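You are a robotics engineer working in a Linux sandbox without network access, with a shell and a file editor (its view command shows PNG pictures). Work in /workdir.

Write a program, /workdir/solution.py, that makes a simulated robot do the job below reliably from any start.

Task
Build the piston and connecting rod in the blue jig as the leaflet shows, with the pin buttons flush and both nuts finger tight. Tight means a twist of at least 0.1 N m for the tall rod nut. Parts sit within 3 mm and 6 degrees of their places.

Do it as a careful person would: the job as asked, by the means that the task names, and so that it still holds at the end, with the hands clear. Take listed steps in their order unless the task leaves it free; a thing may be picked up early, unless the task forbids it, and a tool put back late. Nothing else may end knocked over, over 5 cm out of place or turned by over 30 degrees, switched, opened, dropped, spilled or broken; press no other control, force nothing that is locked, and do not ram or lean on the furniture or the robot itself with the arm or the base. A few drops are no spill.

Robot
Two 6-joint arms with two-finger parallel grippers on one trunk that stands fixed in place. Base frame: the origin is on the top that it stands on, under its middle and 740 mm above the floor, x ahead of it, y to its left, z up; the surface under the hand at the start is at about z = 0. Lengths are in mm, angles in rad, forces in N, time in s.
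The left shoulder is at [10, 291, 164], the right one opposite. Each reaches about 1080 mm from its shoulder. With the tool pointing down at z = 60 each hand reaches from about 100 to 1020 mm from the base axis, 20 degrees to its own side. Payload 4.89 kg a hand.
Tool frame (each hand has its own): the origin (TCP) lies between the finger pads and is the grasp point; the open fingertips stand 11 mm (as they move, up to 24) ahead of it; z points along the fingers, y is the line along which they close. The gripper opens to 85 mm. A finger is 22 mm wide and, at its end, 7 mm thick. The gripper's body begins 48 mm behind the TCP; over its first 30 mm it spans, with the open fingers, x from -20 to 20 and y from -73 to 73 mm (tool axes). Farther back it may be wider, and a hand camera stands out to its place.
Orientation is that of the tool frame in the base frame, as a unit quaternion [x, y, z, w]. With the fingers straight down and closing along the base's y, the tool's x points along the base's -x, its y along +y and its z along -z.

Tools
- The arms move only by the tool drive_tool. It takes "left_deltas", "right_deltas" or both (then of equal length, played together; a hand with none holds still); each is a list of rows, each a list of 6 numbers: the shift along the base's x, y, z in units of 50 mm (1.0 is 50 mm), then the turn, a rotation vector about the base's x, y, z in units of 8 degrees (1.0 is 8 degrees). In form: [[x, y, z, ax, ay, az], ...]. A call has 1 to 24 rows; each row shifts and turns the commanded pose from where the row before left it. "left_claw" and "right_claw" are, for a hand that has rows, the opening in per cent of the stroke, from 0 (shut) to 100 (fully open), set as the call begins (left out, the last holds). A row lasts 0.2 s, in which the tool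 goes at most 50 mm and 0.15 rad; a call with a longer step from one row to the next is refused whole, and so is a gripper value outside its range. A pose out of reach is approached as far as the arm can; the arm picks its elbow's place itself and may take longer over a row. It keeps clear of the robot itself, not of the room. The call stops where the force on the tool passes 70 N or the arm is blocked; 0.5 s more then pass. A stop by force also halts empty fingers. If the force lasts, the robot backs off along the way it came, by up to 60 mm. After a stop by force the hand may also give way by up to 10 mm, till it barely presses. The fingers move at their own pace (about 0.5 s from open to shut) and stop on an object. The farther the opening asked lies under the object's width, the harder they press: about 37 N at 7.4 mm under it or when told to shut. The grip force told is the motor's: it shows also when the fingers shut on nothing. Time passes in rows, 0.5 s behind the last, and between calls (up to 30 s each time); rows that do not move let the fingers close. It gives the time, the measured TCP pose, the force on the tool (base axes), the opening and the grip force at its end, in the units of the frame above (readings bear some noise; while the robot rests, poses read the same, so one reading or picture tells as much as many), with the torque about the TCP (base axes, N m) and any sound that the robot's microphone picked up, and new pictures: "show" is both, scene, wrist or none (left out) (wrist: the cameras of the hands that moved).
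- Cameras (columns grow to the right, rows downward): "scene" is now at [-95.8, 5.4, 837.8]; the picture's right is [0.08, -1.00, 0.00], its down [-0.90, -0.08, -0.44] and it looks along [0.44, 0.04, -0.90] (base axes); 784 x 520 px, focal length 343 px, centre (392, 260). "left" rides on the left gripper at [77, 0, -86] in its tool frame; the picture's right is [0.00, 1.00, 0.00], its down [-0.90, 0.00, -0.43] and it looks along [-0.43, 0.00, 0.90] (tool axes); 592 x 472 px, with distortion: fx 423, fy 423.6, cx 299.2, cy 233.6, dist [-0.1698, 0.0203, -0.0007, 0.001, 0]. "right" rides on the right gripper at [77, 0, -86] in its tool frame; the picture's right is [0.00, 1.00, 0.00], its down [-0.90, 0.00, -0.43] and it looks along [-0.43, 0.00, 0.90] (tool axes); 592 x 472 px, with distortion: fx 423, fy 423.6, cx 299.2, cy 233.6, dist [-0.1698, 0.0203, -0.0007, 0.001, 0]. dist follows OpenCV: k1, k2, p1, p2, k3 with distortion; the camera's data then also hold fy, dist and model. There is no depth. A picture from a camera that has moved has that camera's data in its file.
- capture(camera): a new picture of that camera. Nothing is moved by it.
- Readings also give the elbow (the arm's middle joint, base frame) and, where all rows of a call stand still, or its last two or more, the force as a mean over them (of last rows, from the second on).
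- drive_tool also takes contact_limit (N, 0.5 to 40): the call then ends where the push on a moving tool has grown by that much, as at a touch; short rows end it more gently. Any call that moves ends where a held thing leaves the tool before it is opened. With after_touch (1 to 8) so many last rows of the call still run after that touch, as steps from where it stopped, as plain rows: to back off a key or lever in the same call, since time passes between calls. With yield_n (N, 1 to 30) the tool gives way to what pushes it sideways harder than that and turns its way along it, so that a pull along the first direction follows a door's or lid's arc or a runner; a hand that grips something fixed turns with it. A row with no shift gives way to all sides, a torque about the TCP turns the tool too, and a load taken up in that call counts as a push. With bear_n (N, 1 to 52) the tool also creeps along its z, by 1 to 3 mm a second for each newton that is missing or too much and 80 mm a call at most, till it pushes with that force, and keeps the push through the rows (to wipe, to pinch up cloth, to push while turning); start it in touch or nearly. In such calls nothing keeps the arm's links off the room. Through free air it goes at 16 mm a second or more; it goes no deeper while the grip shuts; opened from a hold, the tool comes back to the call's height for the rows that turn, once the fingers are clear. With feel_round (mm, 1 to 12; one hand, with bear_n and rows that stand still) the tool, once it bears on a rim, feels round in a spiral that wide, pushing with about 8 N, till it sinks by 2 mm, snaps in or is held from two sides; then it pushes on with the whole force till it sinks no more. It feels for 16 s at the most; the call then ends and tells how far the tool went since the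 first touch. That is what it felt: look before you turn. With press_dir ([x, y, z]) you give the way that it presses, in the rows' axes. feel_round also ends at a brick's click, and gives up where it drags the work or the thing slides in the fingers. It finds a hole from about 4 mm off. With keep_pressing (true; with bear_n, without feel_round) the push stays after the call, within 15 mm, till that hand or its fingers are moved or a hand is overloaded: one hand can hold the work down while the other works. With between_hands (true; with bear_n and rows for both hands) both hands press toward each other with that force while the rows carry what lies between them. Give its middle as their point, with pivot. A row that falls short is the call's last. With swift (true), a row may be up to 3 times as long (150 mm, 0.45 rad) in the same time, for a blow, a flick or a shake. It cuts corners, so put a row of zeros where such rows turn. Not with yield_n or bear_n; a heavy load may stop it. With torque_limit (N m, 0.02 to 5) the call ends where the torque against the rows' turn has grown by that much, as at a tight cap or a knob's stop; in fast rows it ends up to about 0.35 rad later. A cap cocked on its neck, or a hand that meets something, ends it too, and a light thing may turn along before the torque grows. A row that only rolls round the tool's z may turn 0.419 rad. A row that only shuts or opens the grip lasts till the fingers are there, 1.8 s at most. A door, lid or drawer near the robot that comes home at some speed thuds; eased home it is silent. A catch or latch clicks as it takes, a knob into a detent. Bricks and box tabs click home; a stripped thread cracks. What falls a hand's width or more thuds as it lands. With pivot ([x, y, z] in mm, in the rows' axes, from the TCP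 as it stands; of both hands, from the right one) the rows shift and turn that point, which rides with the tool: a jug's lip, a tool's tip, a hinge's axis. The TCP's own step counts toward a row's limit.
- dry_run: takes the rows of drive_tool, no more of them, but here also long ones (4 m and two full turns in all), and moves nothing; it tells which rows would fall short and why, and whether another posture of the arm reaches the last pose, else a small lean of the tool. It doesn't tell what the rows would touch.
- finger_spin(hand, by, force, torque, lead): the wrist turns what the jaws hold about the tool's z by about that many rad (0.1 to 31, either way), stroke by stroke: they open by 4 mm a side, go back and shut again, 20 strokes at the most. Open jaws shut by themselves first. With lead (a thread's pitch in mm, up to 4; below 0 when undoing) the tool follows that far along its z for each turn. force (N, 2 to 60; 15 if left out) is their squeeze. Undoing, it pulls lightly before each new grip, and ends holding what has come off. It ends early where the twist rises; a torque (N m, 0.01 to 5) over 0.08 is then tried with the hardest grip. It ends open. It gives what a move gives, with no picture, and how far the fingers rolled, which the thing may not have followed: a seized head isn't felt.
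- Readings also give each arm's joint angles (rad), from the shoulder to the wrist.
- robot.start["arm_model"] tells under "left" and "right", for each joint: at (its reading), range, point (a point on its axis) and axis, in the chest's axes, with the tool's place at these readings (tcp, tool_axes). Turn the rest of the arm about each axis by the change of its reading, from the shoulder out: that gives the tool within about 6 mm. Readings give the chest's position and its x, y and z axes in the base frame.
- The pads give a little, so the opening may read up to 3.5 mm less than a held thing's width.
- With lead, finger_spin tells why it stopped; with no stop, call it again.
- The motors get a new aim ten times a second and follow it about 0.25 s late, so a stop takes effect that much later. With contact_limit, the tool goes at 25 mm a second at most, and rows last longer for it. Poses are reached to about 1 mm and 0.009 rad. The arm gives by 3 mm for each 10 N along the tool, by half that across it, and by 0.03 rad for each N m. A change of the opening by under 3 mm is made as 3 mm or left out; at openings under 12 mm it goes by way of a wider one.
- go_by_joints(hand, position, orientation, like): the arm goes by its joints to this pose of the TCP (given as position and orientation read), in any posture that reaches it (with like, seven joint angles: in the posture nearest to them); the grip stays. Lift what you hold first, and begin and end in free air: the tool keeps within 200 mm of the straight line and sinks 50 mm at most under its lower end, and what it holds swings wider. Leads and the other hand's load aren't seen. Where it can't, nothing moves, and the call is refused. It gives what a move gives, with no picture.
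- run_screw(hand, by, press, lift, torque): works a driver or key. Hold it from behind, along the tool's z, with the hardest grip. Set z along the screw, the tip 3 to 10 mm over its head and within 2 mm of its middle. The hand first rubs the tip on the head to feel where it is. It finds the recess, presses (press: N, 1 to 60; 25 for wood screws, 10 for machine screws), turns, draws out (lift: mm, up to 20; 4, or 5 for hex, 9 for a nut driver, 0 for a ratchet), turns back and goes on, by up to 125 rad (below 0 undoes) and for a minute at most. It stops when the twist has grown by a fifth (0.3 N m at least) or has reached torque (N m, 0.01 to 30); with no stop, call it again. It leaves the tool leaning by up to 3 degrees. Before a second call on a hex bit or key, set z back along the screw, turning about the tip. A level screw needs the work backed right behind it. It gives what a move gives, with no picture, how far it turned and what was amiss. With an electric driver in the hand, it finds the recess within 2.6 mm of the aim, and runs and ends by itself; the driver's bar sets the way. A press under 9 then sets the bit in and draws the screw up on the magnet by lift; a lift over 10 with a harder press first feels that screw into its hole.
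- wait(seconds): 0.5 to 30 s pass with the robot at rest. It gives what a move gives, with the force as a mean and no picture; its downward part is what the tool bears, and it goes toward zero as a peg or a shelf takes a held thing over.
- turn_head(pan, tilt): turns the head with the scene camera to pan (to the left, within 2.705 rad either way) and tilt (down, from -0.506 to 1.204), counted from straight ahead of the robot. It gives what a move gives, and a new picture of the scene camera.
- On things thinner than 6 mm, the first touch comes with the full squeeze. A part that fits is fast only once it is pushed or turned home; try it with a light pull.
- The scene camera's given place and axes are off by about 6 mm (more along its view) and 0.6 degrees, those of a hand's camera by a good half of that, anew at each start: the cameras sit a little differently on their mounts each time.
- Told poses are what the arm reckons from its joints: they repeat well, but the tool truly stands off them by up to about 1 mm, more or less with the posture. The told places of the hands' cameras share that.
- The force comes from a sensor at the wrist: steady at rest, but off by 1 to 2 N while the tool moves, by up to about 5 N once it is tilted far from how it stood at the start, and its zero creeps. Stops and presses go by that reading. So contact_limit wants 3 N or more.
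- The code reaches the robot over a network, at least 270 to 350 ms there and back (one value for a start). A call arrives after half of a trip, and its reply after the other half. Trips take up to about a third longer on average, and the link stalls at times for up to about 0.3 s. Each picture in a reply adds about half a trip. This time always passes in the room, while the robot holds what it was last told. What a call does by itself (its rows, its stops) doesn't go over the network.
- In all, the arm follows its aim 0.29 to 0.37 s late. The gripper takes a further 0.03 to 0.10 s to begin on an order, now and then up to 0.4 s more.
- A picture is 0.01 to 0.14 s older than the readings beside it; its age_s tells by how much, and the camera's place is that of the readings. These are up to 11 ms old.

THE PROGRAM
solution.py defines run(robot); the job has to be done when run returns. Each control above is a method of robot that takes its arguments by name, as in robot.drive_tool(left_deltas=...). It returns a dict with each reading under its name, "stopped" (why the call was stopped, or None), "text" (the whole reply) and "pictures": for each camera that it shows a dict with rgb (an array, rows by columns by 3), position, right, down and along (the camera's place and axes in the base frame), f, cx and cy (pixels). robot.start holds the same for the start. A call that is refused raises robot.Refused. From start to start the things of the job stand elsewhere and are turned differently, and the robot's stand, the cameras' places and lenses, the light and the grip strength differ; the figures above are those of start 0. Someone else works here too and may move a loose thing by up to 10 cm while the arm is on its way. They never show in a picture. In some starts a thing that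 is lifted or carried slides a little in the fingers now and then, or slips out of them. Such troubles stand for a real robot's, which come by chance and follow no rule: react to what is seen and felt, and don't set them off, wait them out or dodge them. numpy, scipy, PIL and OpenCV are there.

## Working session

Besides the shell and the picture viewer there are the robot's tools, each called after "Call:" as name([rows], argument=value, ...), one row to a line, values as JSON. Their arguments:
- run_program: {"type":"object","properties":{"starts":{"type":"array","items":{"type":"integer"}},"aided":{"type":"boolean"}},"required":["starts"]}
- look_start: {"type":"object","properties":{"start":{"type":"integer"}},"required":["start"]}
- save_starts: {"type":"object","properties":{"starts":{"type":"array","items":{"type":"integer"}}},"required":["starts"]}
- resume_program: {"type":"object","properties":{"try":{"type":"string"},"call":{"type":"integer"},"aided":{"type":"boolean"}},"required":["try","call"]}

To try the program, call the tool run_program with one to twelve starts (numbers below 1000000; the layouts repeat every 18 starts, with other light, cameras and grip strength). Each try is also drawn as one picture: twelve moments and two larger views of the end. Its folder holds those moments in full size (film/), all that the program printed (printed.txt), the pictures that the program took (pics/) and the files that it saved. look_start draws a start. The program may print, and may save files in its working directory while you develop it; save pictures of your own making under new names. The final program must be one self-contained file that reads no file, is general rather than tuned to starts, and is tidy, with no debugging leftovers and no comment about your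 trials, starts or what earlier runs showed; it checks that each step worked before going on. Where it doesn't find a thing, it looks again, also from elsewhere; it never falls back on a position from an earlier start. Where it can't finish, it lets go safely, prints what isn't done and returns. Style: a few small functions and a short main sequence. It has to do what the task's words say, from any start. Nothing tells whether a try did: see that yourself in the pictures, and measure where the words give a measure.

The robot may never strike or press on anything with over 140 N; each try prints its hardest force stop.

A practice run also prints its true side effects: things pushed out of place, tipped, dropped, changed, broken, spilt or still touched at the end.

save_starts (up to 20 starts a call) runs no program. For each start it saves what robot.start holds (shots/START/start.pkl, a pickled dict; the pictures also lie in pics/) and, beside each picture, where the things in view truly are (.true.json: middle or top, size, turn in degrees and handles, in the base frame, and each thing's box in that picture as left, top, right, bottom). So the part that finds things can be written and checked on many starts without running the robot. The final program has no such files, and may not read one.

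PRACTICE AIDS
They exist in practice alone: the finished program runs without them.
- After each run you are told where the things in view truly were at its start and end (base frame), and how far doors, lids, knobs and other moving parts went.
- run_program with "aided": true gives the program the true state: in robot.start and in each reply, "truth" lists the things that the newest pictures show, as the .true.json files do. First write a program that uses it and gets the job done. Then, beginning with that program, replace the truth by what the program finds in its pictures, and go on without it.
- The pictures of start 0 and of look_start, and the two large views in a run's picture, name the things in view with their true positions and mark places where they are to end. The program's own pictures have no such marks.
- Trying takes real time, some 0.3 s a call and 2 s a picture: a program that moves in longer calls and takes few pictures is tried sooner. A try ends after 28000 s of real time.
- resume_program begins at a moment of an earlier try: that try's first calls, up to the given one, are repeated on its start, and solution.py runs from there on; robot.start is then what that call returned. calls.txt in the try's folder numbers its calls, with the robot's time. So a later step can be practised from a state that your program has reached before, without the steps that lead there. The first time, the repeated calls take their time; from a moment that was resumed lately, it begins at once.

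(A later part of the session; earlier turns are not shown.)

View /workdir/work/m.png

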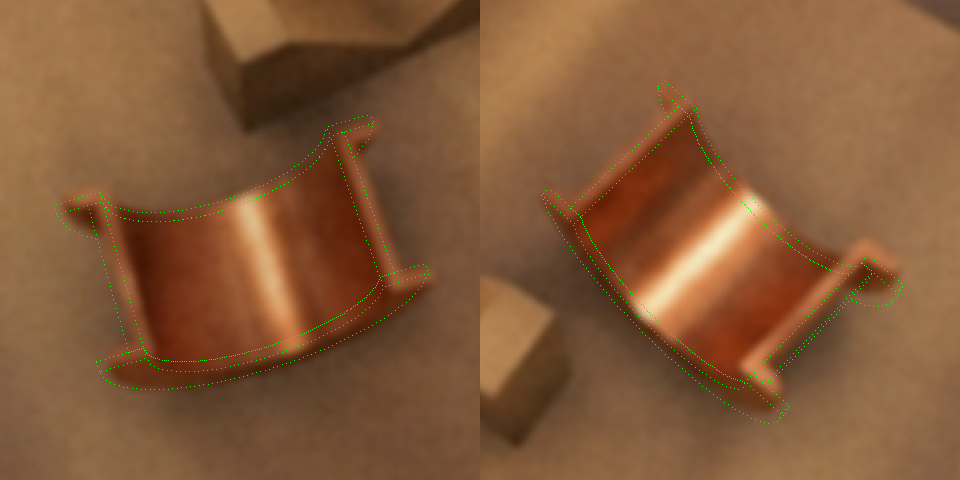

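```bash
cd /workdir; wc -l src/*.py; cat src/10_geometry.py src/20_models.py src/25_robot.py
```

```text
  174 src/10_geometry.py
  127 src/20_models.py
  177 src/25_robot.py
  151 src/30_vision.py
  233 src/35_search.py
  239 src/40_arms.py
  109 src/50_find.py
  154 src/60_plan.py
  426 src/70_job.py
   58 src/90_main.py
   80 src/dev.py
 1928 total
"""Builds the piston and connecting rod in the blue jig, in the leaflet's order.

Lengths are in mm and angles in degrees; a pose is a 4 x 4 matrix. In the frames of the jig and of
the parts, x runs from tower to tower, y along the white line and z up.
"""
import heapq
from collections import namedtuple
from contextlib import suppress
from functools import cache, cached_property
from itertools import chain, islice, product

import cv2
import numpy as np
from numpy.linalg import inv, norm
from scipy.spatial import Delaunay, KDTree
from scipy.spatial.distance import cdist
from scipy.spatial.transform import Rotation


class Setback(Exception):
    """Something went wrong that another attempt may put right."""


class Unfinished(Exception):
    """The job cannot go on."""


# ---------------------------------------------------------------- poses

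def frame(position=(0, 0, 0), axes=np.eye(3)):
    pose = np.eye(4)
    pose[:3, :3], pose[:3, 3] = axes, position
    return pose


def shift(x=0, y=0, z=0):
    return frame((x, y, z))


def twist(v):
    """The pose for a shift v[:3] and a rotation vector v[3:]."""
    return frame(v[:3], cv2.Rodrigues(np.radians(np.asarray(v[3:], float)))[0])


def turn(axis, angle):
    return twist(np.eye(6)[3 + "xyz".index(axis)] * angle)


def step_between(a, b):
    """The shift and the rotation vector, along the base's axes, that lead from pose a to pose b."""
    return np.r_[b[:3, 3] - a[:3, 3], np.degrees(Rotation.from_matrix(b[:3, :3] @ a[:3, :3].T).as_rotvec())]


def stepped(pose, step):
    return frame(pose[:3, 3] + step[:3], twist(step)[:3, :3] @ pose[:3, :3])


def apart(a, b):
    """The distance and the angle between two poses."""
    step = step_between(a, b)
    return norm(step[:3]), norm(step[3:])


def line(a, b, pace=45):
    """The poses on the straight way from a to b, each a row of the drive tool from the last."""
    step = step_between(a, b)
    count = int(max(1, np.ceil(norm(step[:3]) / pace), np.ceil(norm(step[3:]) / 8.2)))
    return [stepped(a, step * k / count) for k in range(1, count + 1)]


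def raised(pose, height):
    return shift(z=max(height - pose[2, 3], 0)) @ pose


def apply(pose, points):
    return np.asarray(points, float) @ pose[:3, :3].T + pose[:3, 3]


def unit(v):
    return v / (norm(v, axis=-1, keepdims=True) + 1e-12)


def heading(v):
    return np.degrees(np.arctan2(v[1], v[0]))


def wrap(angle, period=360):
    return (angle + period / 2) % period - period / 2


# ---------------------------------------------------------------- shapes

class Shape:
    """A solid, as edges (two ends, the normals of the two faces) and as triangles that hide things."""

    def __init__(self, edges=(), sharp=(), triangles=()):
        self.edges = np.asarray(edges, float).reshape(-1, 4, 3)
        self.sharp = np.asarray(sharp, bool)
        self.triangles = np.asarray(triangles, float).reshape(-1, 3, 3)

    def __add__(self, other):
        return Shape(np.r_[self.edges, other.edges], np.r_[self.sharp, other.sharp],
                     np.r_[self.triangles, other.triangles])

    def at(self, pose):
        edges = self.edges @ pose[:3, :3].T
        edges[:, :2] += pose[:3, 3]
        return Shape(edges, self.sharp, apply(pose, self.triangles))

    def twice(self):
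        return self + self.at(turn("z", 180))

    def cloud(self, gap):
        """Points about `gap` apart all over the skin."""
        a, b, c = self.triangles.transpose(1, 0, 2)
        corners = np.repeat(self.triangles, 1 + (2 * norm(np.cross(b - a, c - a), axis=1) / gap ** 2).astype(int), 0)
        points = np.einsum("ij,ijk->ik", np.random.default_rng(0).dirichlet([0.6] * 3, len(corners)), corners)
        return points[np.unique(np.round(points / gap) @ (1e8, 1e4, 1), return_index=True)[1]]


def loft(rings, ends=True):
    """The skin over closed outlines that run anticlockwise as seen from the last of them."""
    a = np.asarray(rings, float)
    b = np.roll(a, -1, 1)
    side = unit(np.cross(b[1:] - a[:-1], a[1:] - b[:-1]))
    axis = unit(np.cross(a - a.mean(1, keepdims=True), b - a).sum((0, 1)))
    end = np.broadcast_to(axis, a[:1].shape)
    face = np.r_[-end, side, end]
    edges = np.r_[np.stack([a, b, face[:-1], face[1:]], 2).reshape(-1, 4, 3),
                  np.stack([a[:-1], a[1:], side, np.roll(side, 1, 1)], 2).reshape(-1, 4, 3)]
    triangles = [np.stack([a[:-1], b[:-1], b[1:]], 2), np.stack([a[:-1], b[1:], a[1:]], 2)]
    for ring in (a[0], a[-1]) if ends else ():
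        flat = (ring @ np.linalg.svd(axis[None])[2][1:].T).astype(np.float32)
        triangles += [ring[t] for t in Delaunay(flat, qhull_options="QJ").simplices
                      if cv2.pointPolygonTest(flat, flat[t].mean(0).tolist(), False) > 0]
    sharp = (edges[:, 2] * edges[:, 3]).sum(1) < np.cos(np.radians(35))
    return Shape(edges, sharp, np.concatenate([t.reshape(-1, 3, 3) for t in triangles]))


def box(x0, x1, y0, y1, z0, z1):
    return loft([[(x0, y0, z), (x1, y0, z), (x1, y1, z), (x0, y1, z)] for z in (z0, z1)])


def arc(radius, start, end, count):
    return [(radius * np.cos(a), radius * np.sin(a)) for a in np.radians(np.linspace(start, end, count))]


def lathe(profile, sides=24, ends=True):
    """A (radius, z) profile turned about z."""
    return loft([[(x, y, z) for x, y in arc(r, 0, 360, sides + 1)[:-1]] for r, z in profile], ends)


def slab(outline, y0, y1):
    """An anticlockwise (x, z) outline drawn out along y."""
    return loft([[(x, y, z) for x, z in outline] for y in (y1, y0)])


def bar(a, b, radius):
    """A round bar from a to b with its ends drawn out."""
    along = np.linalg.svd((b - a)[None])[2][::-1].T
    length = (b - a) @ along[:, 2]
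    ends = sorted([-0.7 * radius * np.sign(length), length + 0.7 * radius * np.sign(length)])
    return lathe([(radius, z) for z in ends], 8).at(frame(a, along))


def stroke(points, normals):
    """A line on a face: a painted mark or a hole's rim."""
    points = np.asarray(points, float)
    normals = np.broadcast_to(normals, points.shape)[:-1]
    return Shape(np.stack([points[:-1], points[1:], normals, normals], 1), np.ones(len(normals)))


def rim(radius, z, facing=1):
    return stroke([(x, y, z) for x, y in arc(radius, 0, 360, 21)], (0, 0, facing))


# ---------------------------------------------------------------- the things of the job

ALONG_Y = turn("x", -90)
PISTON_RADIUS, PIN_HALF, STUD_X, STUD_TOP, CAP_SEAT = 28.0, 21.2, 28.6, 33.2, 19.8
JIG_FLOOR, PIN_LEVEL, SPLIT_LEVEL = 36.0, 62.9, 151.0


def jig_shape():
    cheek = [(10.5, 131), (16.9, 131), (16.9, 142.8), (12.5, 142.8), (10.5, 138.2)]
    half = (slab([(35.6, 10), (50, 10), (50, 131), (31.1, 131), (31.1, 120.1), (35.6, 120.1)], -16.9, 16.9)
            + slab([(37.6, 131), (50, 131), (50, 142.8), (39.7, 142.8), (37.6, 138.2)], -10.5, 10.5)
            + slab(cheek, 31.1, 50).at(turn("z", -90)) + slab(cheek, -50, -31.1).at(turn("z", 90)))
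    for side in (-1, 1):
        half += lathe([(5.8, 10), (5.8, 13.8)], 6).at(shift(55.4, side * 51.3))
        half += stroke([(side * 1.2, 35.2, 10.05), (side * 1.2, 61, 10.05)], (0, 0, 1))
    return (half.twice() + box(-65.6, 65.6, -61.8, 61.8, 0, 10) + box(-35.1, 35.1, -35.1, 35.1, 10, JIG_FLOOR)
            + lathe([(33.9, JIG_FLOOR), (33.9, 41.9), (30, 41.9), (30, JIG_FLOOR)], 40, False))


def piston_shape():
    x, z = np.array(arc(8.2, 0, 360, 25)).T
    y = np.sqrt(PISTON_RADIUS ** 2 - x * x)
    boss = lathe([(7.5, 10.6), (12, 10.6), (12, 24.6)], 20, False).at(shift(z=26.9) @ ALONG_Y)
    bore = stroke(np.c_[x, y + 0.05, z + 26.9], unit(np.c_[x, y, 0 * x]))
    wall = lathe([(PISTON_RADIUS, 0), (PISTON_RADIUS, 48), (24.6, 48), (24.6, 8)], 40, False)
    return wall + (boss + bore).twice() + Shape(triangles=lathe([(27, 0), (27, 8)], 12).triangles)


def rod_shape():
    big_end = slab([(-37, 0), (-37, -19.8)] + arc(24.5, 234, 306, 7) + [(37, -19.8), (37, 0)]
                   + arc(19.2, 360, 180, 15), -10, 10)
    shank = slab([(-11.8, -22), (-7, -79), (7, -79), (11.8, -22)], -5.5, 5.5)
    eye = lathe([(8, -9.2), (12.1, -9.2), (12.1, 9.2), (8, 9.2)], 20, False).at(shift(z=-88) @ ALONG_Y)
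    stud = lathe([(3.85, 0), (3.85, STUD_TOP - 1.5), (2.75, STUD_TOP)], 14).at(shift(STUD_X))
    return big_end + shank + eye + stud.twice()


def pin_shape():
    profile = [(4.2, -PIN_HALF), (6.4, -PIN_HALF), (7.05, 1.4 - PIN_HALF)]
    return lathe(profile + [(r, -z) for r, z in profile[::-1]], 24, False).at(ALONG_Y) + Shape(
        triangles=lathe([(6, 2 - PIN_HALF), (6, PIN_HALF - 2)], 8).at(ALONG_Y).triangles)


def shell_shape():
    def band(inner, outer, y0, y1):
        return slab(arc(outer, 180, 360, 15) + arc(inner, 360, 180, 15), y0, y1)
    return band(16.9, 19, -11.1, 11.1) + band(16.9, 23.5, 11.1, 12.6).twice()


def cap_shape():
    half = [(36.7, 0), (36.7, CAP_SEAT)] + arc(24.8, 53, 69, 3) + [(8.9, 34.8)]
    holes = (rim(4.4, CAP_SEAT + 0.05) + rim(4.4, -0.05, -1)).at(shift(STUD_X)).twice()
    return slab(half + [(-x, z) for x, z in half[::-1]] + arc(19, 180, 0, 15), -9.8, 9.8) + holes


def nut_shape():
    hexagon = lathe([(7.55, 2), (7.55, 15.4)], 6)
    return lathe([(8.3, 0), (8.3, 1.5), (6.5, 2.3)], 20) + hexagon + rim(4.1, 15.45) + rim(4.1, -0.05, -1)


def rack_shape():
    post = (box(27.3, 47.9, -19.7, 19.7, 9.8, 95) + box(38, 47.9, -19.7, 19.7, 95, 102)
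            + box(27.3, 38, 11.7, 19.7, 95, 102) + box(27.3, 38, -19.7, -11.7, 95, 102))
    return box(-52, 52, -34, 34, 0, 9.8) + post.twice()


def vee_block(x, y, half, top, mouth, thick):
    outline = [(-half, 12), (half, 12), (half, top), (mouth, top), (0, top - mouth), (-mouth, top), (-half, top)]
    return slab(outline, -thick / 2, thick / 2).at(shift(x, y))


def button_post(x, y):
    return box(x - 9, x + 9, y - 6, y + 6, 12, 47)


SHAPES = {
    "jig": jig_shape(),
    "rack": rack_shape(),
    "pin board": box(-55, 55, -48, 48, 0, 12) + vee_block(28, 0, 17, 37.4, 9, 12) + button_post(-30, 12.2),
    "bearing board": (box(-85, 85, -95, 95, 0, 12) + vee_block(45, 55, 26.8, 39.3, 18.7, 14)
                      + vee_block(45, -5, 29, 38.7, 21, 14) + button_post(-55, 72.4)),
    "stand": lathe([(50, 0), (50, 48), (36, 50), (36, 92)]) + box(-130, 74, -27, 27, 92, 108),
    "leaflet": slab([(-96, 4), (80, 4), (60, 269), (56, 269)], -210, 210),
    "piston": piston_shape(),
    "rod": rod_shape(),
    "pin": pin_shape(),
    "button": lathe([(7, 0), (7, 4.7), (4.2, 4.7), (3.4, 16.4)], 20).at(ALONG_Y),
    "shell": shell_shape(),
    "gauge": lathe([(16.7, -13), (16.7, 13)], 32).at(ALONG_Y),
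    "cap": cap_shape(),
    "nut": nut_shape(),
}

# Where the holders keep their parts.
KEPT = {
    "rod": ("rack", shift(z=114.5)),
    "pin": ("pin board", shift(28, 0, 38.3)),
    "first button": ("pin board", shift(-30, 0.2, 37.6) @ turn("x", 4)),
    "second button": ("bearing board", shift(-55, 60.4, 37.6) @ turn("x", 4)),
    "lower shell": ("bearing board", shift(45, -5, 44.3)),
    "gauge": ("bearing board", shift(45, 55, 44.3)),
    "upper shell": ("bearing board", shift(45, -60, 12) @ turn("y", 180)),
}


def kind_of(name):
    return name if name in SHAPES else name.split()[-1]


def shape_of(name):
    return SHAPES[kind_of(name)]


@cache
def skin(kind, fine):
    """Balls (x, y, z, radius) that cover a thing: mere points if fine, else few and with some slack."""
    size = norm(np.ptp(SHAPES[kind].triangles, axis=(0, 1)))
    gap = max(1.2, size / 150) if fine else max(7, size / 25)
    points = SHAPES[kind].cloud(gap)
    return np.c_[points, np.full(len(points), 0 if fine else 0.6 * gap)]


def skin_at(name, pose, fine=False):
    balls = skin(kind_of(name), fine)
    return np.c_[apply(pose, balls[:, :3]), balls[:, 3]]


# ---------------------------------------------------------------- the robot's shape

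SIDES = {"left": 1, "right": -1}
ARM_BASE = np.array([60.0, 420.0, 164.0])
UPPER_ARM, FOREARM, SIDE_STEP, WRIST_LINK, HAND_LENGTH, WIDE_OPEN = 425, 392, 134, 100, 242, 85
DOWN = turn("y", 180)
CAMERA = frame((77, 0, -86), np.array([[0, 1, 0], [-0.9019, 0, -0.432], [-0.432, 0, 0.9019]]).T)
MAST = (np.array([11.0, 0, 107]), np.array([-170.0, 0, 830]), 20)
HUGE = 1e8
TABLE = np.array([[0, 0, -HUGE, HUGE]])


def tip_reach(opening):
    """How far the fingertips stand ahead of the TCP."""
    return np.sqrt(57.5 ** 2 - (opening / 2 - 5.5) ** 2) - 33


def hand_boxes(opening):
    """Half of the hand, as x, y and z ranges in the tool's frame: pad, its back, knuckle, palm, links, camera."""
    y, tip = opening / 2, tip_reach(opening)
    return np.array([(-11, 11, y, y + 7.5, tip - 37.5, tip), (-7.5, 7.5, y + 7.5, y + 13.5, tip - 45, tip - 6),
                     (-19, 19, y + 2, y + 33, tip - 60, tip - 40), (-20, 20, 0, 41, -80, -48),
                     (-15, 15, 41, max(62, y + 31), -78, -48), (-55, 101, 0, 16, -120, -84)])


def finger_shape(opening):
    """What the hand's own camera sees of it."""
    y, tip = opening / 2, tip_reach(opening)
    link = loft([[(x, b + d, z) for x, d in ((-20, 0), (20, 0), (20, 24), (-20, 24))]
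                 for b, z in ((3, -80), (y + 1, tip - 40))])
    return (box(*hand_boxes(opening)[0]) + box(-8, 8, y + 7.5, y + 14.5, tip - 40, tip - 5)
            + box(-19, 19, y + 2, y + 35, tip - 60, tip - 36) + link).twice()


def mirrored(pose, side):
    mirror = np.diag([1, SIDES[side], 1, 1])
    return mirror @ pose @ mirror


def posture_of(side, pose):
    """The arm's swing, the wrist's reach and height from the shoulder, and the hand's pitch, lean and roll."""
    pose = mirrored(pose, side)
    x, z = pose[:3, 0], pose[:3, 2]
    wrist = pose[:3, 3] - HAND_LENGTH * z - ARM_BASE
    swing = np.arctan2(wrist[1], wrist[0]) + np.arcsin(min(SIDE_STEP / norm(wrist[:2]), 1))
    ahead, outward = np.array([[np.cos(swing), np.sin(swing), 0], [-np.sin(swing), np.cos(swing), 0]])
    link = unit(np.cross(z, outward))
    wrist -= WRIST_LINK * link
    hand = np.arctan2(-link[2], link @ ahead), np.arcsin(z @ outward), np.arctan2(np.cross(link, x) @ z, -link @ x)
    return np.r_[np.degrees(swing), wrist @ ahead, wrist[2], np.degrees(hand)]


def pose_of(side, posture):
    swing, reach, height, pitch, lean, roll = posture
    wrist = frame(ARM_BASE) @ turn("z", swing) @ shift(reach, -SIDE_STEP, height) @ turn("y", pitch)
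    hand = shift(WRIST_LINK) @ turn("x", lean) @ turn("z", roll) @ DOWN @ shift(z=HAND_LENGTH)
    return mirrored(wrist @ hand, side)


def within_range(posture):
    _, reach, height, _, _, roll = posture
    return abs(roll) < 171 and reach > 0 and 157 < np.hypot(reach, height) < 795


def links(side, pose):
    """The arm as bars (two ends, radius): base, shoulder, upper arm, elbow, forearm, wrist, hand."""
    swing, reach, height = posture_of(side, pose)[:3]
    span = np.hypot(reach, height)
    rise = np.arctan2(height, reach) + np.arccos(
        np.clip((UPPER_ARM ** 2 + span ** 2 - FOREARM ** 2) / (2 * UPPER_ARM * span), -1, 1))
    x, z = UPPER_ARM * np.cos(rise), UPPER_ARM * np.sin(rise)
    joints = [(0, 0, -164), (0, 0, 0), (0, -138, 0), (x, -138, z), (x, -7, z), (reach, -7, height),
              (reach, -SIDE_STEP, height)]
    joints = np.r_[apply(frame(ARM_BASE) @ turn("z", swing), joints) * (1, SIDES[side], 1),
                   apply(pose, [(0, 0, -HAND_LENGTH), (0, 0, -115)])]
    hand = apply(pose, [(0, -48, -52), (0, 48, -52), (-30, 0, -100), (82, 0, -100), (0, 0, -52), (0, 0, 5)])
    return list(zip(joints, joints[1:], (75, 64, 55, 60, 45, 42, 42, 40))) + list(zip(hand[::2], hand[1::2], [24] * 3))


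def balls_along(bars):
    return np.concatenate([np.linspace(np.r_[a, radius], np.r_[b, radius], 2 + int(norm(b - a) / radius))
                           for a, b, radius in bars])


def box_gaps(boxes, pose, balls):
    """The least distance from each box of a hand at `pose`, or from its mirror image, to the balls."""
    points = (balls[:, :3] - pose[:3, 3]) @ pose[:3, :3]
    points[:, 1] = abs(points[:, 1])
    out = np.maximum(boxes[:, None, 0::2] - points, points - boxes[:, None, 1::2])
    return (norm(np.maximum(out, 0), axis=2) + np.minimum(out.max(2), 0) - balls[:, 3]).min(1, initial=99)


def ball_gap(some, others):
    return (cdist(some[:, :3], others[:, :3]) - some[:, 3:] - others[:, 3]).min(initial=99)


def swing_limits(side, pose, things):
    """How far an arm can swing before its shoulder's housing meets something tall, or might."""
    swing = posture_of(side, pose)[0]
    if "rack" not in things:
        return -165, max(swing, -5) + 1
    balls = np.concatenate([skin_at(*thing) for thing in things.items()])
    tall = balls[balls[:, 2] > 105, :2] * (1, SIDES[side]) - ARM_BASE[:2]
    met = heading(tall[norm(tall, axis=1) < 222].T) + 90
    return min(met[met < swing].max(initial=-185) + 20, swing - 1), max(met[met >= swing].min(initial=185) - 20, swing + 1)


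class Room:
    """What one arm has to keep clear of: the things, the wall behind the leaflet, the mast and the other arm."""

    def __init__(self, side, things, swings, other_links):
        self.side, self.things, self.swings, self.known = side, {"stand": np.eye(4), **things}, swings, {}
        leaflet = things["leaflet"][0, 3]
        wall = (leaflet + np.sign(leaflet) * (120 + HUGE), 0, 0, HUGE)
        self.bounds = np.r_[[wall], balls_along([MAST] + other_links)]
        self.rough = np.concatenate([TABLE] + [skin_at(*thing) for thing in self.things.items()])

    @cached_property
    def fine(self):
        points = [skin_at(*thing, True)[:, :3] for thing in self.things.items()]
        return KDTree(np.concatenate([np.zeros((0, 3))] + points), balanced_tree=False)

    def clearance(self, pose, opening, load=None):
        """How near the hand and its load come to the things; -99 where the arm cannot stand so."""
        posture = posture_of(self.side, pose)
        if not (within_range(posture) and self.swings[0] < posture[0] < self.swings[1]):
            return -99
        boxes = hand_boxes(opening) if load is None else np.r_[hand_boxes(opening), [load]]
        bars = links(self.side, pose)
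        arm = balls_along(bars[2:8])[3:]
        if min(*box_gaps(boxes, pose, np.r_[self.bounds, balls_along(bars[:3])]), ball_gap(arm, self.bounds)) < 12:
            return -99
        near = self.rough[norm(self.rough[:, :3] - pose[:3, 3], axis=1) - self.rough[:, 3] < 220]
        gaps = np.r_[box_gaps(boxes, pose, near), ball_gap(arm, self.rough[::3]) + 3]
        for index in np.flatnonzero(gaps[:-1] < 4) if gaps.min() > -9 else ():
            gaps[index] = min(self.fine_gap(boxes[index], pose), 8)
        return gaps.min()

    def fine_gap(self, box, pose):
        middles = apply(pose, box.reshape(3, 2).mean(1) * [(1, 1, 1), (1, -1, 1)])
        near = self.fine.query_ball_point(middles, norm(box[1::2] - box[::2]) / 2 + 6)
        points = self.fine.data[np.concatenate(near).astype(int)]
        return box_gaps(box[None], pose, np.r_[TABLE, np.c_[points, np.zeros(len(points))]])[0]

    def crowding(self, poses, opening, least=0.3):
        """The cost of a tight fit at these poses: infinite where less than `least` is left."""
        cost = 0
        for pose in poses:
            key = np.round(pose * 50).astype(int).tobytes(), opening
                self.known[key] = self.clearance(pose, opening)
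            if self.known[key] < least:
                return np.inf
            cost = max(cost, 60 / (1 + self.known[key]) if self.known[key] > 0 else 60 - 60 * self.known[key])
        return cost

    def route(self, start, goal, opening, load):
        """The lowest clear way up, across and down to the goal, or None."""
        roll = posture_of(self.side, start)[5]
        start = start @ turn("z", SIDES[self.side] * (roll - np.clip(roll, -170, 170)))
        for height in np.arange(max(min(start[2, 3], goal[2, 3]), 110), 600, 30):
            top = raised(goal, height)
            way = [raised(start, height)] + across_to(self.side, raised(start, height), top)
            if all(self.clearance(pose, opening, load) > 22 for pose in way[len(way) // 2::-1] + way[len(way) // 2:]):
                clear = all(self.clearance(pose, opening) > 0 for pose in line(top, goal, 30))
                return way + [top, goal] if clear else None
        return None


def across_to(side, start, goal):
    """The poses on the way from posture to posture, which leads round the base and unwinds the wrist."""
    a, b = posture_of(side, start), posture_of(side, goal)
    poses = [pose_of(side, posture) for posture in np.linspace(a, b, 9)]
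    count = max(max(apart(p, q) / np.array([44, 8])) for p, q in zip(poses, poses[1:]))
    return [pose_of(side, posture) for posture in np.linspace(a, b, 2 + int(8 * count))[1:]]
```

```bash
cd /workdir; cat src/70_job.py src/90_main.py
```

```text
# ---------------------------------------------------------------- taking and putting

OUT, FAR_SIDE = np.array([0.0, -1, 0]), turn("z", 180)
NUT_DROP, THREAD_PITCH = 5.9, 1.25

# Where each part is let go, in the jig's frame, and the way from there to where it sets out.
SEATS = {
    "piston": (shift(z=JIG_FLOOR), 122 * UP),
    "rod": (shift(z=SPLIT_LEVEL), 107 * UP),
    "pin": (shift(0, -21, PIN_LEVEL + 0.8), 42 * OUT),
    "first button": (shift(0, -32.5, PIN_LEVEL + 0.8), 26 * OUT),
    "second button": (FAR_SIDE @ shift(0, -32.5, PIN_LEVEL + 0.8), -26 * OUT),
    "lower shell": (shift(z=SPLIT_LEVEL), 70 * UP),
    "gauge": (shift(z=SPLIT_LEVEL), 62 * UP),
    "upper shell": (shift(z=SPLIT_LEVEL) @ turn("y", 180), 46 * UP),
    "cap": (shift(z=SPLIT_LEVEL), 46 * UP),
    "first nut": (shift(STUD_X, 0, SPLIT_LEVEL + STUD_TOP - NUT_DROP) @ turn("z", 30), 19 * UP),
    "second nut": (shift(-STUD_X, 0, SPLIT_LEVEL + STUD_TOP - NUT_DROP) @ turn("z", 30), 19 * UP),
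}
IN_THE_BORE = ("pin", "first button", "second button")
# How much farther along that way a part sits than where it is let go, at the least and at the most.
FARTHER = {"pin": (0, 26), "button": (6, 7), "nut": (0, 8)}
PECKS = [(0, 0)] + arc(1.5, 90, 390, 6) + arc(3, 90, 360, 4)


def goal_of(cell, name):
    jig, (seat, way) = cell.things["jig"], SEATS[name]
    return Goal(jig @ seat, jig[:3, :3] @ way, ["piston"] if name in IN_THE_BORE else ["jig"] + cell.built, 0)


def sits_at(name, pose, goal):
    kind, way, limits = kind_of(name), unit(goal.way), (4, 12) if name in IN_THE_BORE else (2.5, 5)
    seat = frame(way * -np.clip((goal.pose - pose)[:3, 3] @ way, *FARTHER.get(kind, (0, 0)))) @ goal.pose
    for same in SYMMETRIES[kind]:
        step = step_between(np.eye(4), inv(seat @ same) @ pose)
        if kind in ROUND_ABOUT:
            step[3 + ROUND_ABOUT[kind]] = 0
        if norm(step[:3]) < limits[0] and norm(step[3:]) < limits[1]:
            return True
    return False


def confirm(cell, name, view):
    """Fits a part anew in a close view, by way of its holder if it is in one. Raises a setback if it is gone."""
    for thing in ([KEPT[name][0]] if name in cell.kept else []) + [name]:
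        shape, pose = cell.shape(thing), cell.things[thing]
        cover = cell.solid(without=[thing] + cell.parts_in(thing))
        if len(outline(view, shape.at(pose), cover)[0]) < 25:
            continue
        spread = (0.7, 0.7, 0.2, 0.01, 0.01, 1.5) if thing in cell.kept else (3, 3, 0.3, 0.01, 0.01, 6)
        pose, quality = refit(shape, pose, [view], spread, cover, level_pivot(shape, pose), LEVEL, 5)
        note("confirm", thing, inv(cell.things[thing]) @ pose, quality)  # dev
        if quality < 0.33:
            cell.forget(thing)
            raise Setback(f"the {thing} is not where it was")
        cell.place(thing, pose)


def way_out(name, part):
    """The shift that frees a part: a button is drawn out of its post, all else is lifted."""
    return frame(18 * part[:3, :3] @ OUT if kind_of(name) == "button" and part[2, 3] > 30 else 15 * UP)


def take(cell, name, goals, arms, least=0.3):
    """Picks a part up so that it can go to one of the goals. Gives the arm, or None if there is no such grasp."""
    for arm, grasp, goal in islice(plans(cell, name, goals, arms, least), 30):
        tool, end = cell.things[name] @ grasp.pose, goal.pose @ grasp.pose
        free = way_out(name, cell.things[name]) @ tool
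        then = [tool, free, raised(free, 280), frame(goal.way) @ end, end]
        if travel(cell, arm, tool @ shift(z=-HOVER), grasp.opening, then):
            break
    else:
        return None
    note("take", name, arm.side, grasp.pose, grasp.opening, grasp.cost, tilts([cell.things[name], goal.pose], [grasp], 180).ravel())  # dev
    arm.exit = arm.aim
    confirm(cell, name, cell.look(arm))
    part, tool = cell.things[name], cell.things[name] @ grasp.pose
    cell.forget(name)
    arm.settle(tool @ shift(z=-HOVER))
    if not arm.glide([tool], 5, contact_limit=9):
        arm.settle(tool)
    if apart(arm.pose, tool)[0] > 2.5:
        raise Setback(f"the fingers are held up on their way to the {name}")
    arm.set_jaws(0)
    if abs(arm.width - grasp.width) > 2.4:
        arm.set_jaws(grasp.opening)
        raise Setback(f"the fingers missed the {name}")
    arm.holds, arm.grip, arm.exit = name, grasp.pose, None
    arm.move([way_out(name, part) @ tool], 4, contact_limit=20)
    return arm


def check_hold(cell, arm):
    """Raises a setback if the part has left the fingers."""
    if arm.holds is not None and arm.width < 5:
        name, arm.holds = arm.holds, None
        cell.last_seen[name] = arm.pose @ inv(arm.grip)
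        raise Setback(f"the {name} slipped out of the fingers")


def grip_seen(cell, arm, view):
    """The grip on the held part as the hand's own camera shows it, for the part may have slid.

    The picture tells little along the line of sight, so there the slide is taken to be downward."""
    shape, held, pivot = shape_of(arm.holds), view.tool @ inv(arm.grip), arm.grip @ shift(z=18)
    here, lower = (refit(shape, shift(z=-drop) @ held, [view], (1.5, 0.2, 1.5, 0.7, 3, 0.7), cell.solid(), pivot,
                         view.tool[:3, [0, 2]].T, 6) for drop in (0, 10))
    pose, quality = lower if lower[1] > here[1] + 0.07 else here
    was, now = apply(held, middle(shape)), apply(pose, middle(shape))
    sight, weights = unit(now - view.eye), np.array([4, 4, 0.04])
    depth = (was - now) * weights @ sight / (sight * weights @ sight + (arm.width / 60) ** 4)
    note("in hand", arm.holds, step_between(held @ pivot, pose @ pivot), "->", now + depth * sight - was, quality)  # dev
    return inv(frame(depth * sight) @ pose) @ view.tool if quality > 0.25 else arm.grip


def sighted(cell, view, guides, held=Shape()):
    """The shift from where the guides are known to be to where this view has them."""
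    if not guides:
        return np.eye(4)
    error, quality = refit(cell.solid(guides), np.eye(4), [view], (1.5, 1.5, 0.3, 0.01, 0.01, 2.5),
                           cell.solid(without=guides) + held, frame(cell.things[guides[0]][:3, 3]), LEVEL, 3)
    note("sighted", guides[0], inv(cell.things[guides[0]]) @ error @ cell.things[guides[0]], quality)  # dev
    return error if quality > 0.25 else np.eye(4)


def inspect(cell, arm, name, goal):
    """Notes where a part that was just let go is seen, or that it is not seen near its goal."""
    view, shape = cell.look(arm), shape_of(name)
    cell.forget(name)
    view.pose = inv(sighted(cell, view, goal.guides, shape.at(goal.pose))) @ view.pose
    pose, quality = fit(shape, goal.pose, [view], (1, 1, 1, 2, 2, 2), cell.solid(), pivot=frame(middle(shape)))
    note("inspect", name, inv(goal.pose) @ pose, quality)  # dev
    cell.last_seen[name] = goal.pose
    if quality > 0.3:
        cell.place(name, pose)


def feed(arm, end, way):
    """Feeds the held part against `way` till it stops, trying a little to each side where that is short of the end."""
    side = unit(np.cross(way, (0.01, 0.02, 1)))
    for aside in np.array(PECKS) @ (side, np.cross(side, way)):
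        start = frame(aside + way * ((arm.aim - end)[:3, 3] @ way)) @ end
        arm.glide([start, frame(aside - 8 * way) @ end], 2 + 2 * way[2], contact_limit=7)
        note("feed", arm.holds, aside, (arm.pose - end)[:3, 3] @ way, arm.reading[arm.side + "_force"], bore(arm.reading))  # dev
        if (arm.pose - end)[:3, 3] @ way < 2 or arm.width < 5:
            return True
        arm.glide([frame(3 * way) @ arm.aim])
    return False


def insert(cell, arm, goal):
    """Lines the held part up by sight and brings it to its goal."""
    for _ in range(2):
        check_hold(cell, arm)
        view = cell.look(arm)
        arm.grip = grip_seen(cell, arm, view)
        if putting_cost(cell.room(arm, None), goal, arm.grip, arm.width, -1.5) == np.inf:
            raise Setback(f"the {arm.holds} has slid too far in the fingers")
        end = sighted(cell, view, goal.guides, shape_of(arm.holds).at(view.tool @ inv(arm.grip))) @ goal.pose @ arm.grip
        end = disturbed(cell, end, unit(goal.way), goal)  # dev
        arm.exit = frame(goal.way) @ end
        arm.settle(arm.exit)
        if not goal.guides:
            arm.glide([shift(z=-10) @ end], 4, contact_limit=7)
        if not goal.guides or feed(arm, end, unit(goal.way)):
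            return check_hold(cell, arm)
        arm.back_off()
    raise Setback(f"the {arm.holds} does not go in")


def put(cell, arm, goals):
    """Brings the held part to one of the goals and lets it go. Tells whether any was within reach."""
    for goal in islice(placings(cell, arm, goals), 10):
        end = goal.pose @ arm.grip
        if travel(cell, arm, frame(goal.way) @ end, then=[end]):
            break
    else:
        return False
    insert(cell, arm, goal)
    name, arm.holds, arm.exit = arm.holds, None, arm.aim @ shift(z=-HOVER)
    cell.last_seen[name] = goal.pose
    arm.set_jaws(arm.width + SPARE)
    arm.back_off()
    if goal.guides == ["piston"]:
        cell.place(name, frame(-6 * unit(goal.way)) @ goal.pose)
    else:
        inspect(cell, arm, name, goal)
    return True


def know(cell, name):
    """Finds a part again if its place is not known."""
    if name not in cell.things and name in cell.kept:
        find(cell, KEPT[name][0], [])
    elif name not in cell.things:
        haunts = [cell.last_seen[name]]
        if name in KEPT and KEPT[name][0] in cell.things:
            haunts.append(cell.things[KEPT[name][0]] @ KEPT[name][1])
        find(cell, name, [], haunts)


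def lost(cell, name):
    """Notes that a part is not where it was built in, and gives the setback for that."""
    cell.built.remove(name)
    cell.forget(name)
    return Setback(f"the {name} is not in its place")


def is_seated(cell, name):
    if name in cell.things and name not in cell.built and sits_at(name, cell.things[name], goal_of(cell, name)):
        cell.place(name, goal_of(cell, name).pose)
        cell.built.append(name)
    return name in cell.built


def fetch(cell, name, arms, prepare):
    """Picks a part up for its seat if one of the arms can, else in order to set it down where it can be taken better."""
    goal, arm = goal_of(cell, name), None
    if any(plans(cell, name, [goal], arms)):
        prepare()
        arm = take(cell, name, [goal], arms)
    for least in (0.3, -1.5):
        if arm is None:
            recover(cell)
            arm = take(cell, name, spare_goals(cell, name, goal), cell.arms, least)
    if arm is None:
        cell.forget(name)
        raise Setback(f"the {name} cannot be taken")
    return arm


def install(cell, name, arms=None, prepare=lambda: None):
    """Brings a part to its seat, or else to where it can be taken better. Tells whether it is seated."""
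    goal, arms = goal_of(cell, name), arms or cell.arms
    arm = next((arm for arm in cell.arms if arm.holds == name), None)
    if arm is None:
        know(cell, name)
        if is_seated(cell, name):
            return True
        arm = fetch(cell, name, arms, prepare)
    if arm in arms and any(placings(cell, arm, [goal])):
        prepare()
    if not (arm in arms and put(cell, arm, [goal]) or put(cell, arm, spare_goals(cell, name, goal))):
        raise Setback(f"there is nowhere to put the {name}")
    return is_seated(cell, name)


# ---------------------------------------------------------------- pin and buttons

FLUSH, BUTTONS = 26.5, {-1: "first button", 1: "second button"}


def arm_beside(cell, side):
    """The arm on the jig's near side (-1), where the pin board is, or on its far side (1)."""
    return cell.arms[int(cell.things["jig"][1, 1] * side < 0)]


def mouth(cell, side):
    """The pose of a button that sits flush on this side."""
    return cell.things["jig"] @ turn("z", 90 + 90 * side) @ shift(0, -FLUSH, PIN_LEVEL)


def pushing_poses(opening, offsets, sink):
    """Yields a cost and the tool's pose at the bore's mouth, with the corners of the tips about `sink` inside."""
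    for tilt, lean, flip, offset in product((15, 22, 30, 45), (0, -25, 25), (0, 180), offsets):
        corner = turn("y", lean) @ turn("x", 2 * tilt) @ shift(z=-sink) @ turn("x", -tilt) @ shift(offset, 0, -1)
        tool = corner @ turn("z", 90) @ DOWN @ shift(11, 0, -tip_reach(opening)) @ turn("z", flip)
        yield abs(tilt - 30) + abs(lean) + flip / 4, tool


def press(cell, side):
    """Pushes home what is in the bore on one side. The hand stays there.

    Over a button both fingertips come to rest on the rim; the bare pin is reached with the corner of one."""
    def tool(style, gap):
        return mouth(cell, side) @ shift(y=-gap) @ style

    def tightness(style):
        return 4 * room.crowding([tool(style, gap) for gap in (34, 15, -2)], opening, 1)

    arm, button = arm_beside(cell, side), BUTTONS[side]
    if arm.busy:
        return
    room = cell.room(arm, without=IN_THE_BORE + ("piston",))
    opening, offsets, sink = (6, (0,), 0) if button in cell.built else (22, (-14.7, 14.7), 5.5)
    for _, style in cheapest(pushing_poses(opening, offsets, sink), tightness):
        if travel(cell, arm, tool(style, 34), opening, [tool(style, 0)]):
            break
    else:
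        raise Setback(f"the {arm.side} hand cannot reach the bore")
    arm.exit, arm.busy = tool(style, 34), True
    arm.settle(arm.exit)
    arm.glide([tool(style, -3)], 2, contact_limit=7)
    proud = (inv(mouth(cell, side)) @ (tool(style, 0) - arm.pose))[1, 3]
    note("press", side, sink, style, proud, arm.reading[arm.side + "_force"], arm.reading["stopped"] is not None, bore(arm.reading))  # dev
    if proud > 3.5:
        raise lost(cell, button) if button in cell.built else Setback("the pin stands out of the bore")


def fit_pin(cell):
    if not install(cell, "pin"):
        return False
    press(cell, -1)
    cell.place("pin", cell.things["jig"] @ shift(z=PIN_LEVEL))
    arm_beside(cell, -1).back_off()
    return True


def button_seen(cell, side):
    """Whether a hand that has just pressed sees brass in the bore, from where it is or else from beside the jig."""
    arm, face = arm_beside(cell, side), mouth(cell, side)
    arm.set_jaws(40)
    return shows_brass(cell.look(arm), face) or any(
        shows_brass(view, face) for view in look_at(cell, face[:3, 3], 200, heading(face[:, 1]), 35))


def fit_button(cell, side):
    """The pin slides freely, so one hand holds against it while the other fits the button."""
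    if not install(cell, BUTTONS[side], [arm_beside(cell, side)], lambda: press(cell, -side)):
        return False
    press(cell, -side)
    press(cell, side)
    for arm in cell.arms:
        arm.back_off()
    for side, name in BUTTONS.items():
        if name in cell.built:
            cell.place(name, mouth(cell, side))
            if not button_seen(cell, side):
                raise lost(cell, name)
    return True


def fit_buttons(cell):
    """Fits the buttons that are missing; if none is, it presses both flush again."""
    missing = [side for side, name in BUTTONS.items() if name not in cell.built]
    return all(fit_button(cell, side) for side in missing or [1])


# ---------------------------------------------------------------- nuts

NUT_SEAT, TIP_LEVEL, NUT_OPENING, STROKE, TWIST = 171.7, 181.6, 17, 240, 0.17


def over(stud, yaw, level=TIP_LEVEL):
    """The tool's pose over a stud, with the fingertips at this level."""
    return frame((*stud[:2, 3], level), stud[:3, :3]) @ turn("z", yaw) @ DOWN @ shift(z=-tip_reach(13))


def roll(arm, stud, opening, start, end, levels):
    """Sets the jaws and rolls the hand about the stud, with the tips at one level before, two on the way, one after."""
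    way = np.linspace((start, levels[1]), (end, levels[2]), 2 + int(abs(end - start) / 22))
    steps = [(start, levels[0])] * 2 + list(way) + [(end, levels[3])]
    return arm.drive([over(stud, *step) for step in steps], opening, **({} if opening else {"torque_limit": 0.3}))


def nut_height(cell, name, view, stud):
    """How far a nut stands over its seat."""
    seat = frame((*stud[:2, 3], NUT_SEAT))
    pose, quality = max((fit(SHAPES["nut"], seat @ shift(z=z) @ turn("z", yaw), [view], (0.3, 0.3, 1.5, 0.3, 0.3, 8),
                             cell.solid(without=[name])) for z, yaw in product((0, 2.5, 5, 7.5), (0, 20, 40))),
                        key=lambda result: result[1])
    note("nut height", inv(seat) @ pose, quality)  # dev
    if quality < 0.3:
        raise lost(cell, name)
    cell.place(name, pose)
    return pose[2, 3] - NUT_SEAT


def hand_over(cell, name, stud):
    """Brings a hand over a nut so that it can roll through a whole stroke. Gives the arm and its yaw."""
    def unease(arm, yaw):
        middle_roll = abs(posture_of(arm.side, over(stud, yaw - STROKE / 2))[5])
        sweep = [over(stud, yaw - angle, 200) for angle in range(0, STROKE + 1, 40)]
        return middle_roll + rooms[arm].crowding(sweep, 25, -50) if middle_roll < 50 else np.inf

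    rooms = {arm: cell.room(arm, without=[name]) for arm in cell.arms}
    starts = ((3 * effort(arm, stud[:3, 3]), arm, yaw) for arm in cell.arms for yaw in range(30, 360, 60))
    for _, arm, yaw in cheapest(starts, unease):
        if travel(cell, arm, over(stud, yaw, 222), 24, [over(stud, yaw - angle) for angle in (0, 120, 240)]):
            return arm, yaw
    raise Setback(f"no hand can turn the {name}")


def twist_tight(arm, start):
    """Turns a nut by one flat at a time, or by two once it resists. Tells whether the twist was reached."""
    flats = 1
    for _ in range(12):
        arm.reading = spin = arm.robot.finger_spin(hand=arm.side, by=flats * np.pi / 3, force=20, torque=TWIST,
                                                   lead=THREAD_PITCH)
        arm.aim, arm.opening, flats = arm.pose, arm.width, min(int(spin.get("strokes", 1)), 2)
        note("spin", inv(start) @ arm.pose, repr(spin.get("strokes")), spin["text"].split("head pan")[-1][20:].replace("\n", "; "))  # dev
        arm.move([start])
        if "rose to the torque" in (spin["stopped"] or ""):
            return True
    return False


def tighten(cell, name):
    """Runs a nut down in long strokes, then twists it tight in short ones, which keep the fingers off the cap."""
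    goal = goal_of(cell, name)
    arm, yaw = hand_over(cell, name, goal.pose @ turn("z", -30))
    view, guides = cell.look(arm), [part for part in goal.guides if part != name]
    stud = sighted(cell, view, guides, cell.solid([name])) @ goal.pose @ turn("z", -30)
    lead = THREAD_PITCH * STROKE / 360
    strokes = min(int((nut_height(cell, name, view, stud) - 0.4) / lead), 9)
    low, top, high = TIP_LEVEL, TIP_LEVEL + lead, TIP_LEVEL + 6
    arm.exit = over(stud, yaw, 222)
    arm.settle(arm.exit)
    arm.set_jaws(NUT_OPENING + 1)
    arm.move([over(stud, yaw, top)], 5, contact_limit=9)
    for _ in range(strokes):
        if (roll(arm, stud, 0, yaw, yaw - STROKE, (top, top, low, low))
                or roll(arm, stud, NUT_OPENING, yaw - STROKE, yaw, (low, high, high, top))):
            raise Setback(f"the {name} binds")
    start = yaw - (yaw - 30) % 180
    roll(arm, stud, NUT_OPENING, yaw, start, (high, high, high, low))
    tight = twist_tight(arm, over(stud, start))
    arm.back_off()
    view = cell.look(arm)
    return nut_height(cell, name, view, sighted(cell, view, guides, cell.solid([name])) @ goal.pose) < 1.3 and tight


def fit_nut(cell, name):
    return install(cell, name) and tighten(cell, name)


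# ---------------------------------------------------------------- the job

def recover(cell):
    for arm in cell.arms:
        with suppress(Setback):
            check_hold(cell, arm)
        if arm.holds is None and arm.opening == 0:
            arm.set_jaws(arm.width + 4)
        arm.back_off()


def persist(cell, step, *parts):
    """Repeats a step until it tells that it is done."""
    trouble = "it would not come right"
    for _ in range(12):
        try:
            if step(cell, *parts):
                return
        except (Setback, cell.robot.Refused) as setback:
            trouble = setback
            note("SETBACK", setback)  # dev
            recover(cell)
    raise Unfinished(trouble)


def clear_hands(cell):
    """Sets down what is still held and parks both arms."""
    for arm in cell.arms:
        if arm.holds is not None and not put(cell, arm, spare_goals(cell, arm.holds, goal_of(cell, arm.holds))):
            return False
    for arm in sorted(cell.arms, key=lambda arm: -arm.aim[2, 3]):
        park(cell, arm)
    return True


def run(robot):
    cell = Cell(robot)
    steps = [("finding the things", survey), ("piston", install, "piston"), ("rod", install, "rod"),
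             ("pin", fit_pin), ("pin buttons", fit_buttons),
             *((part, install, part) for part in ("lower shell", "gauge", "upper shell", "cap")),
             *((nut, fit_nut, nut) for nut in ("first nut", "second nut")),
             ("pressing the buttons flush again", fit_buttons)]
    steps = resumed(cell, steps)  # dev
    try:
        while steps:
            checkpoint(cell, steps)  # dev
            persist(cell, *steps[0][1:])
            steps.pop(0)
    except Unfinished as reason:
        print(f"Stopped, as {reason}. Not done: {', '.join(step[0] for step in steps)}.")
        note("UNFINISHED", reason)  # dev
        recover(cell)
    try:
        persist(cell, clear_hands)
    except Unfinished:
        print("The hands could not be taken clear.")
```

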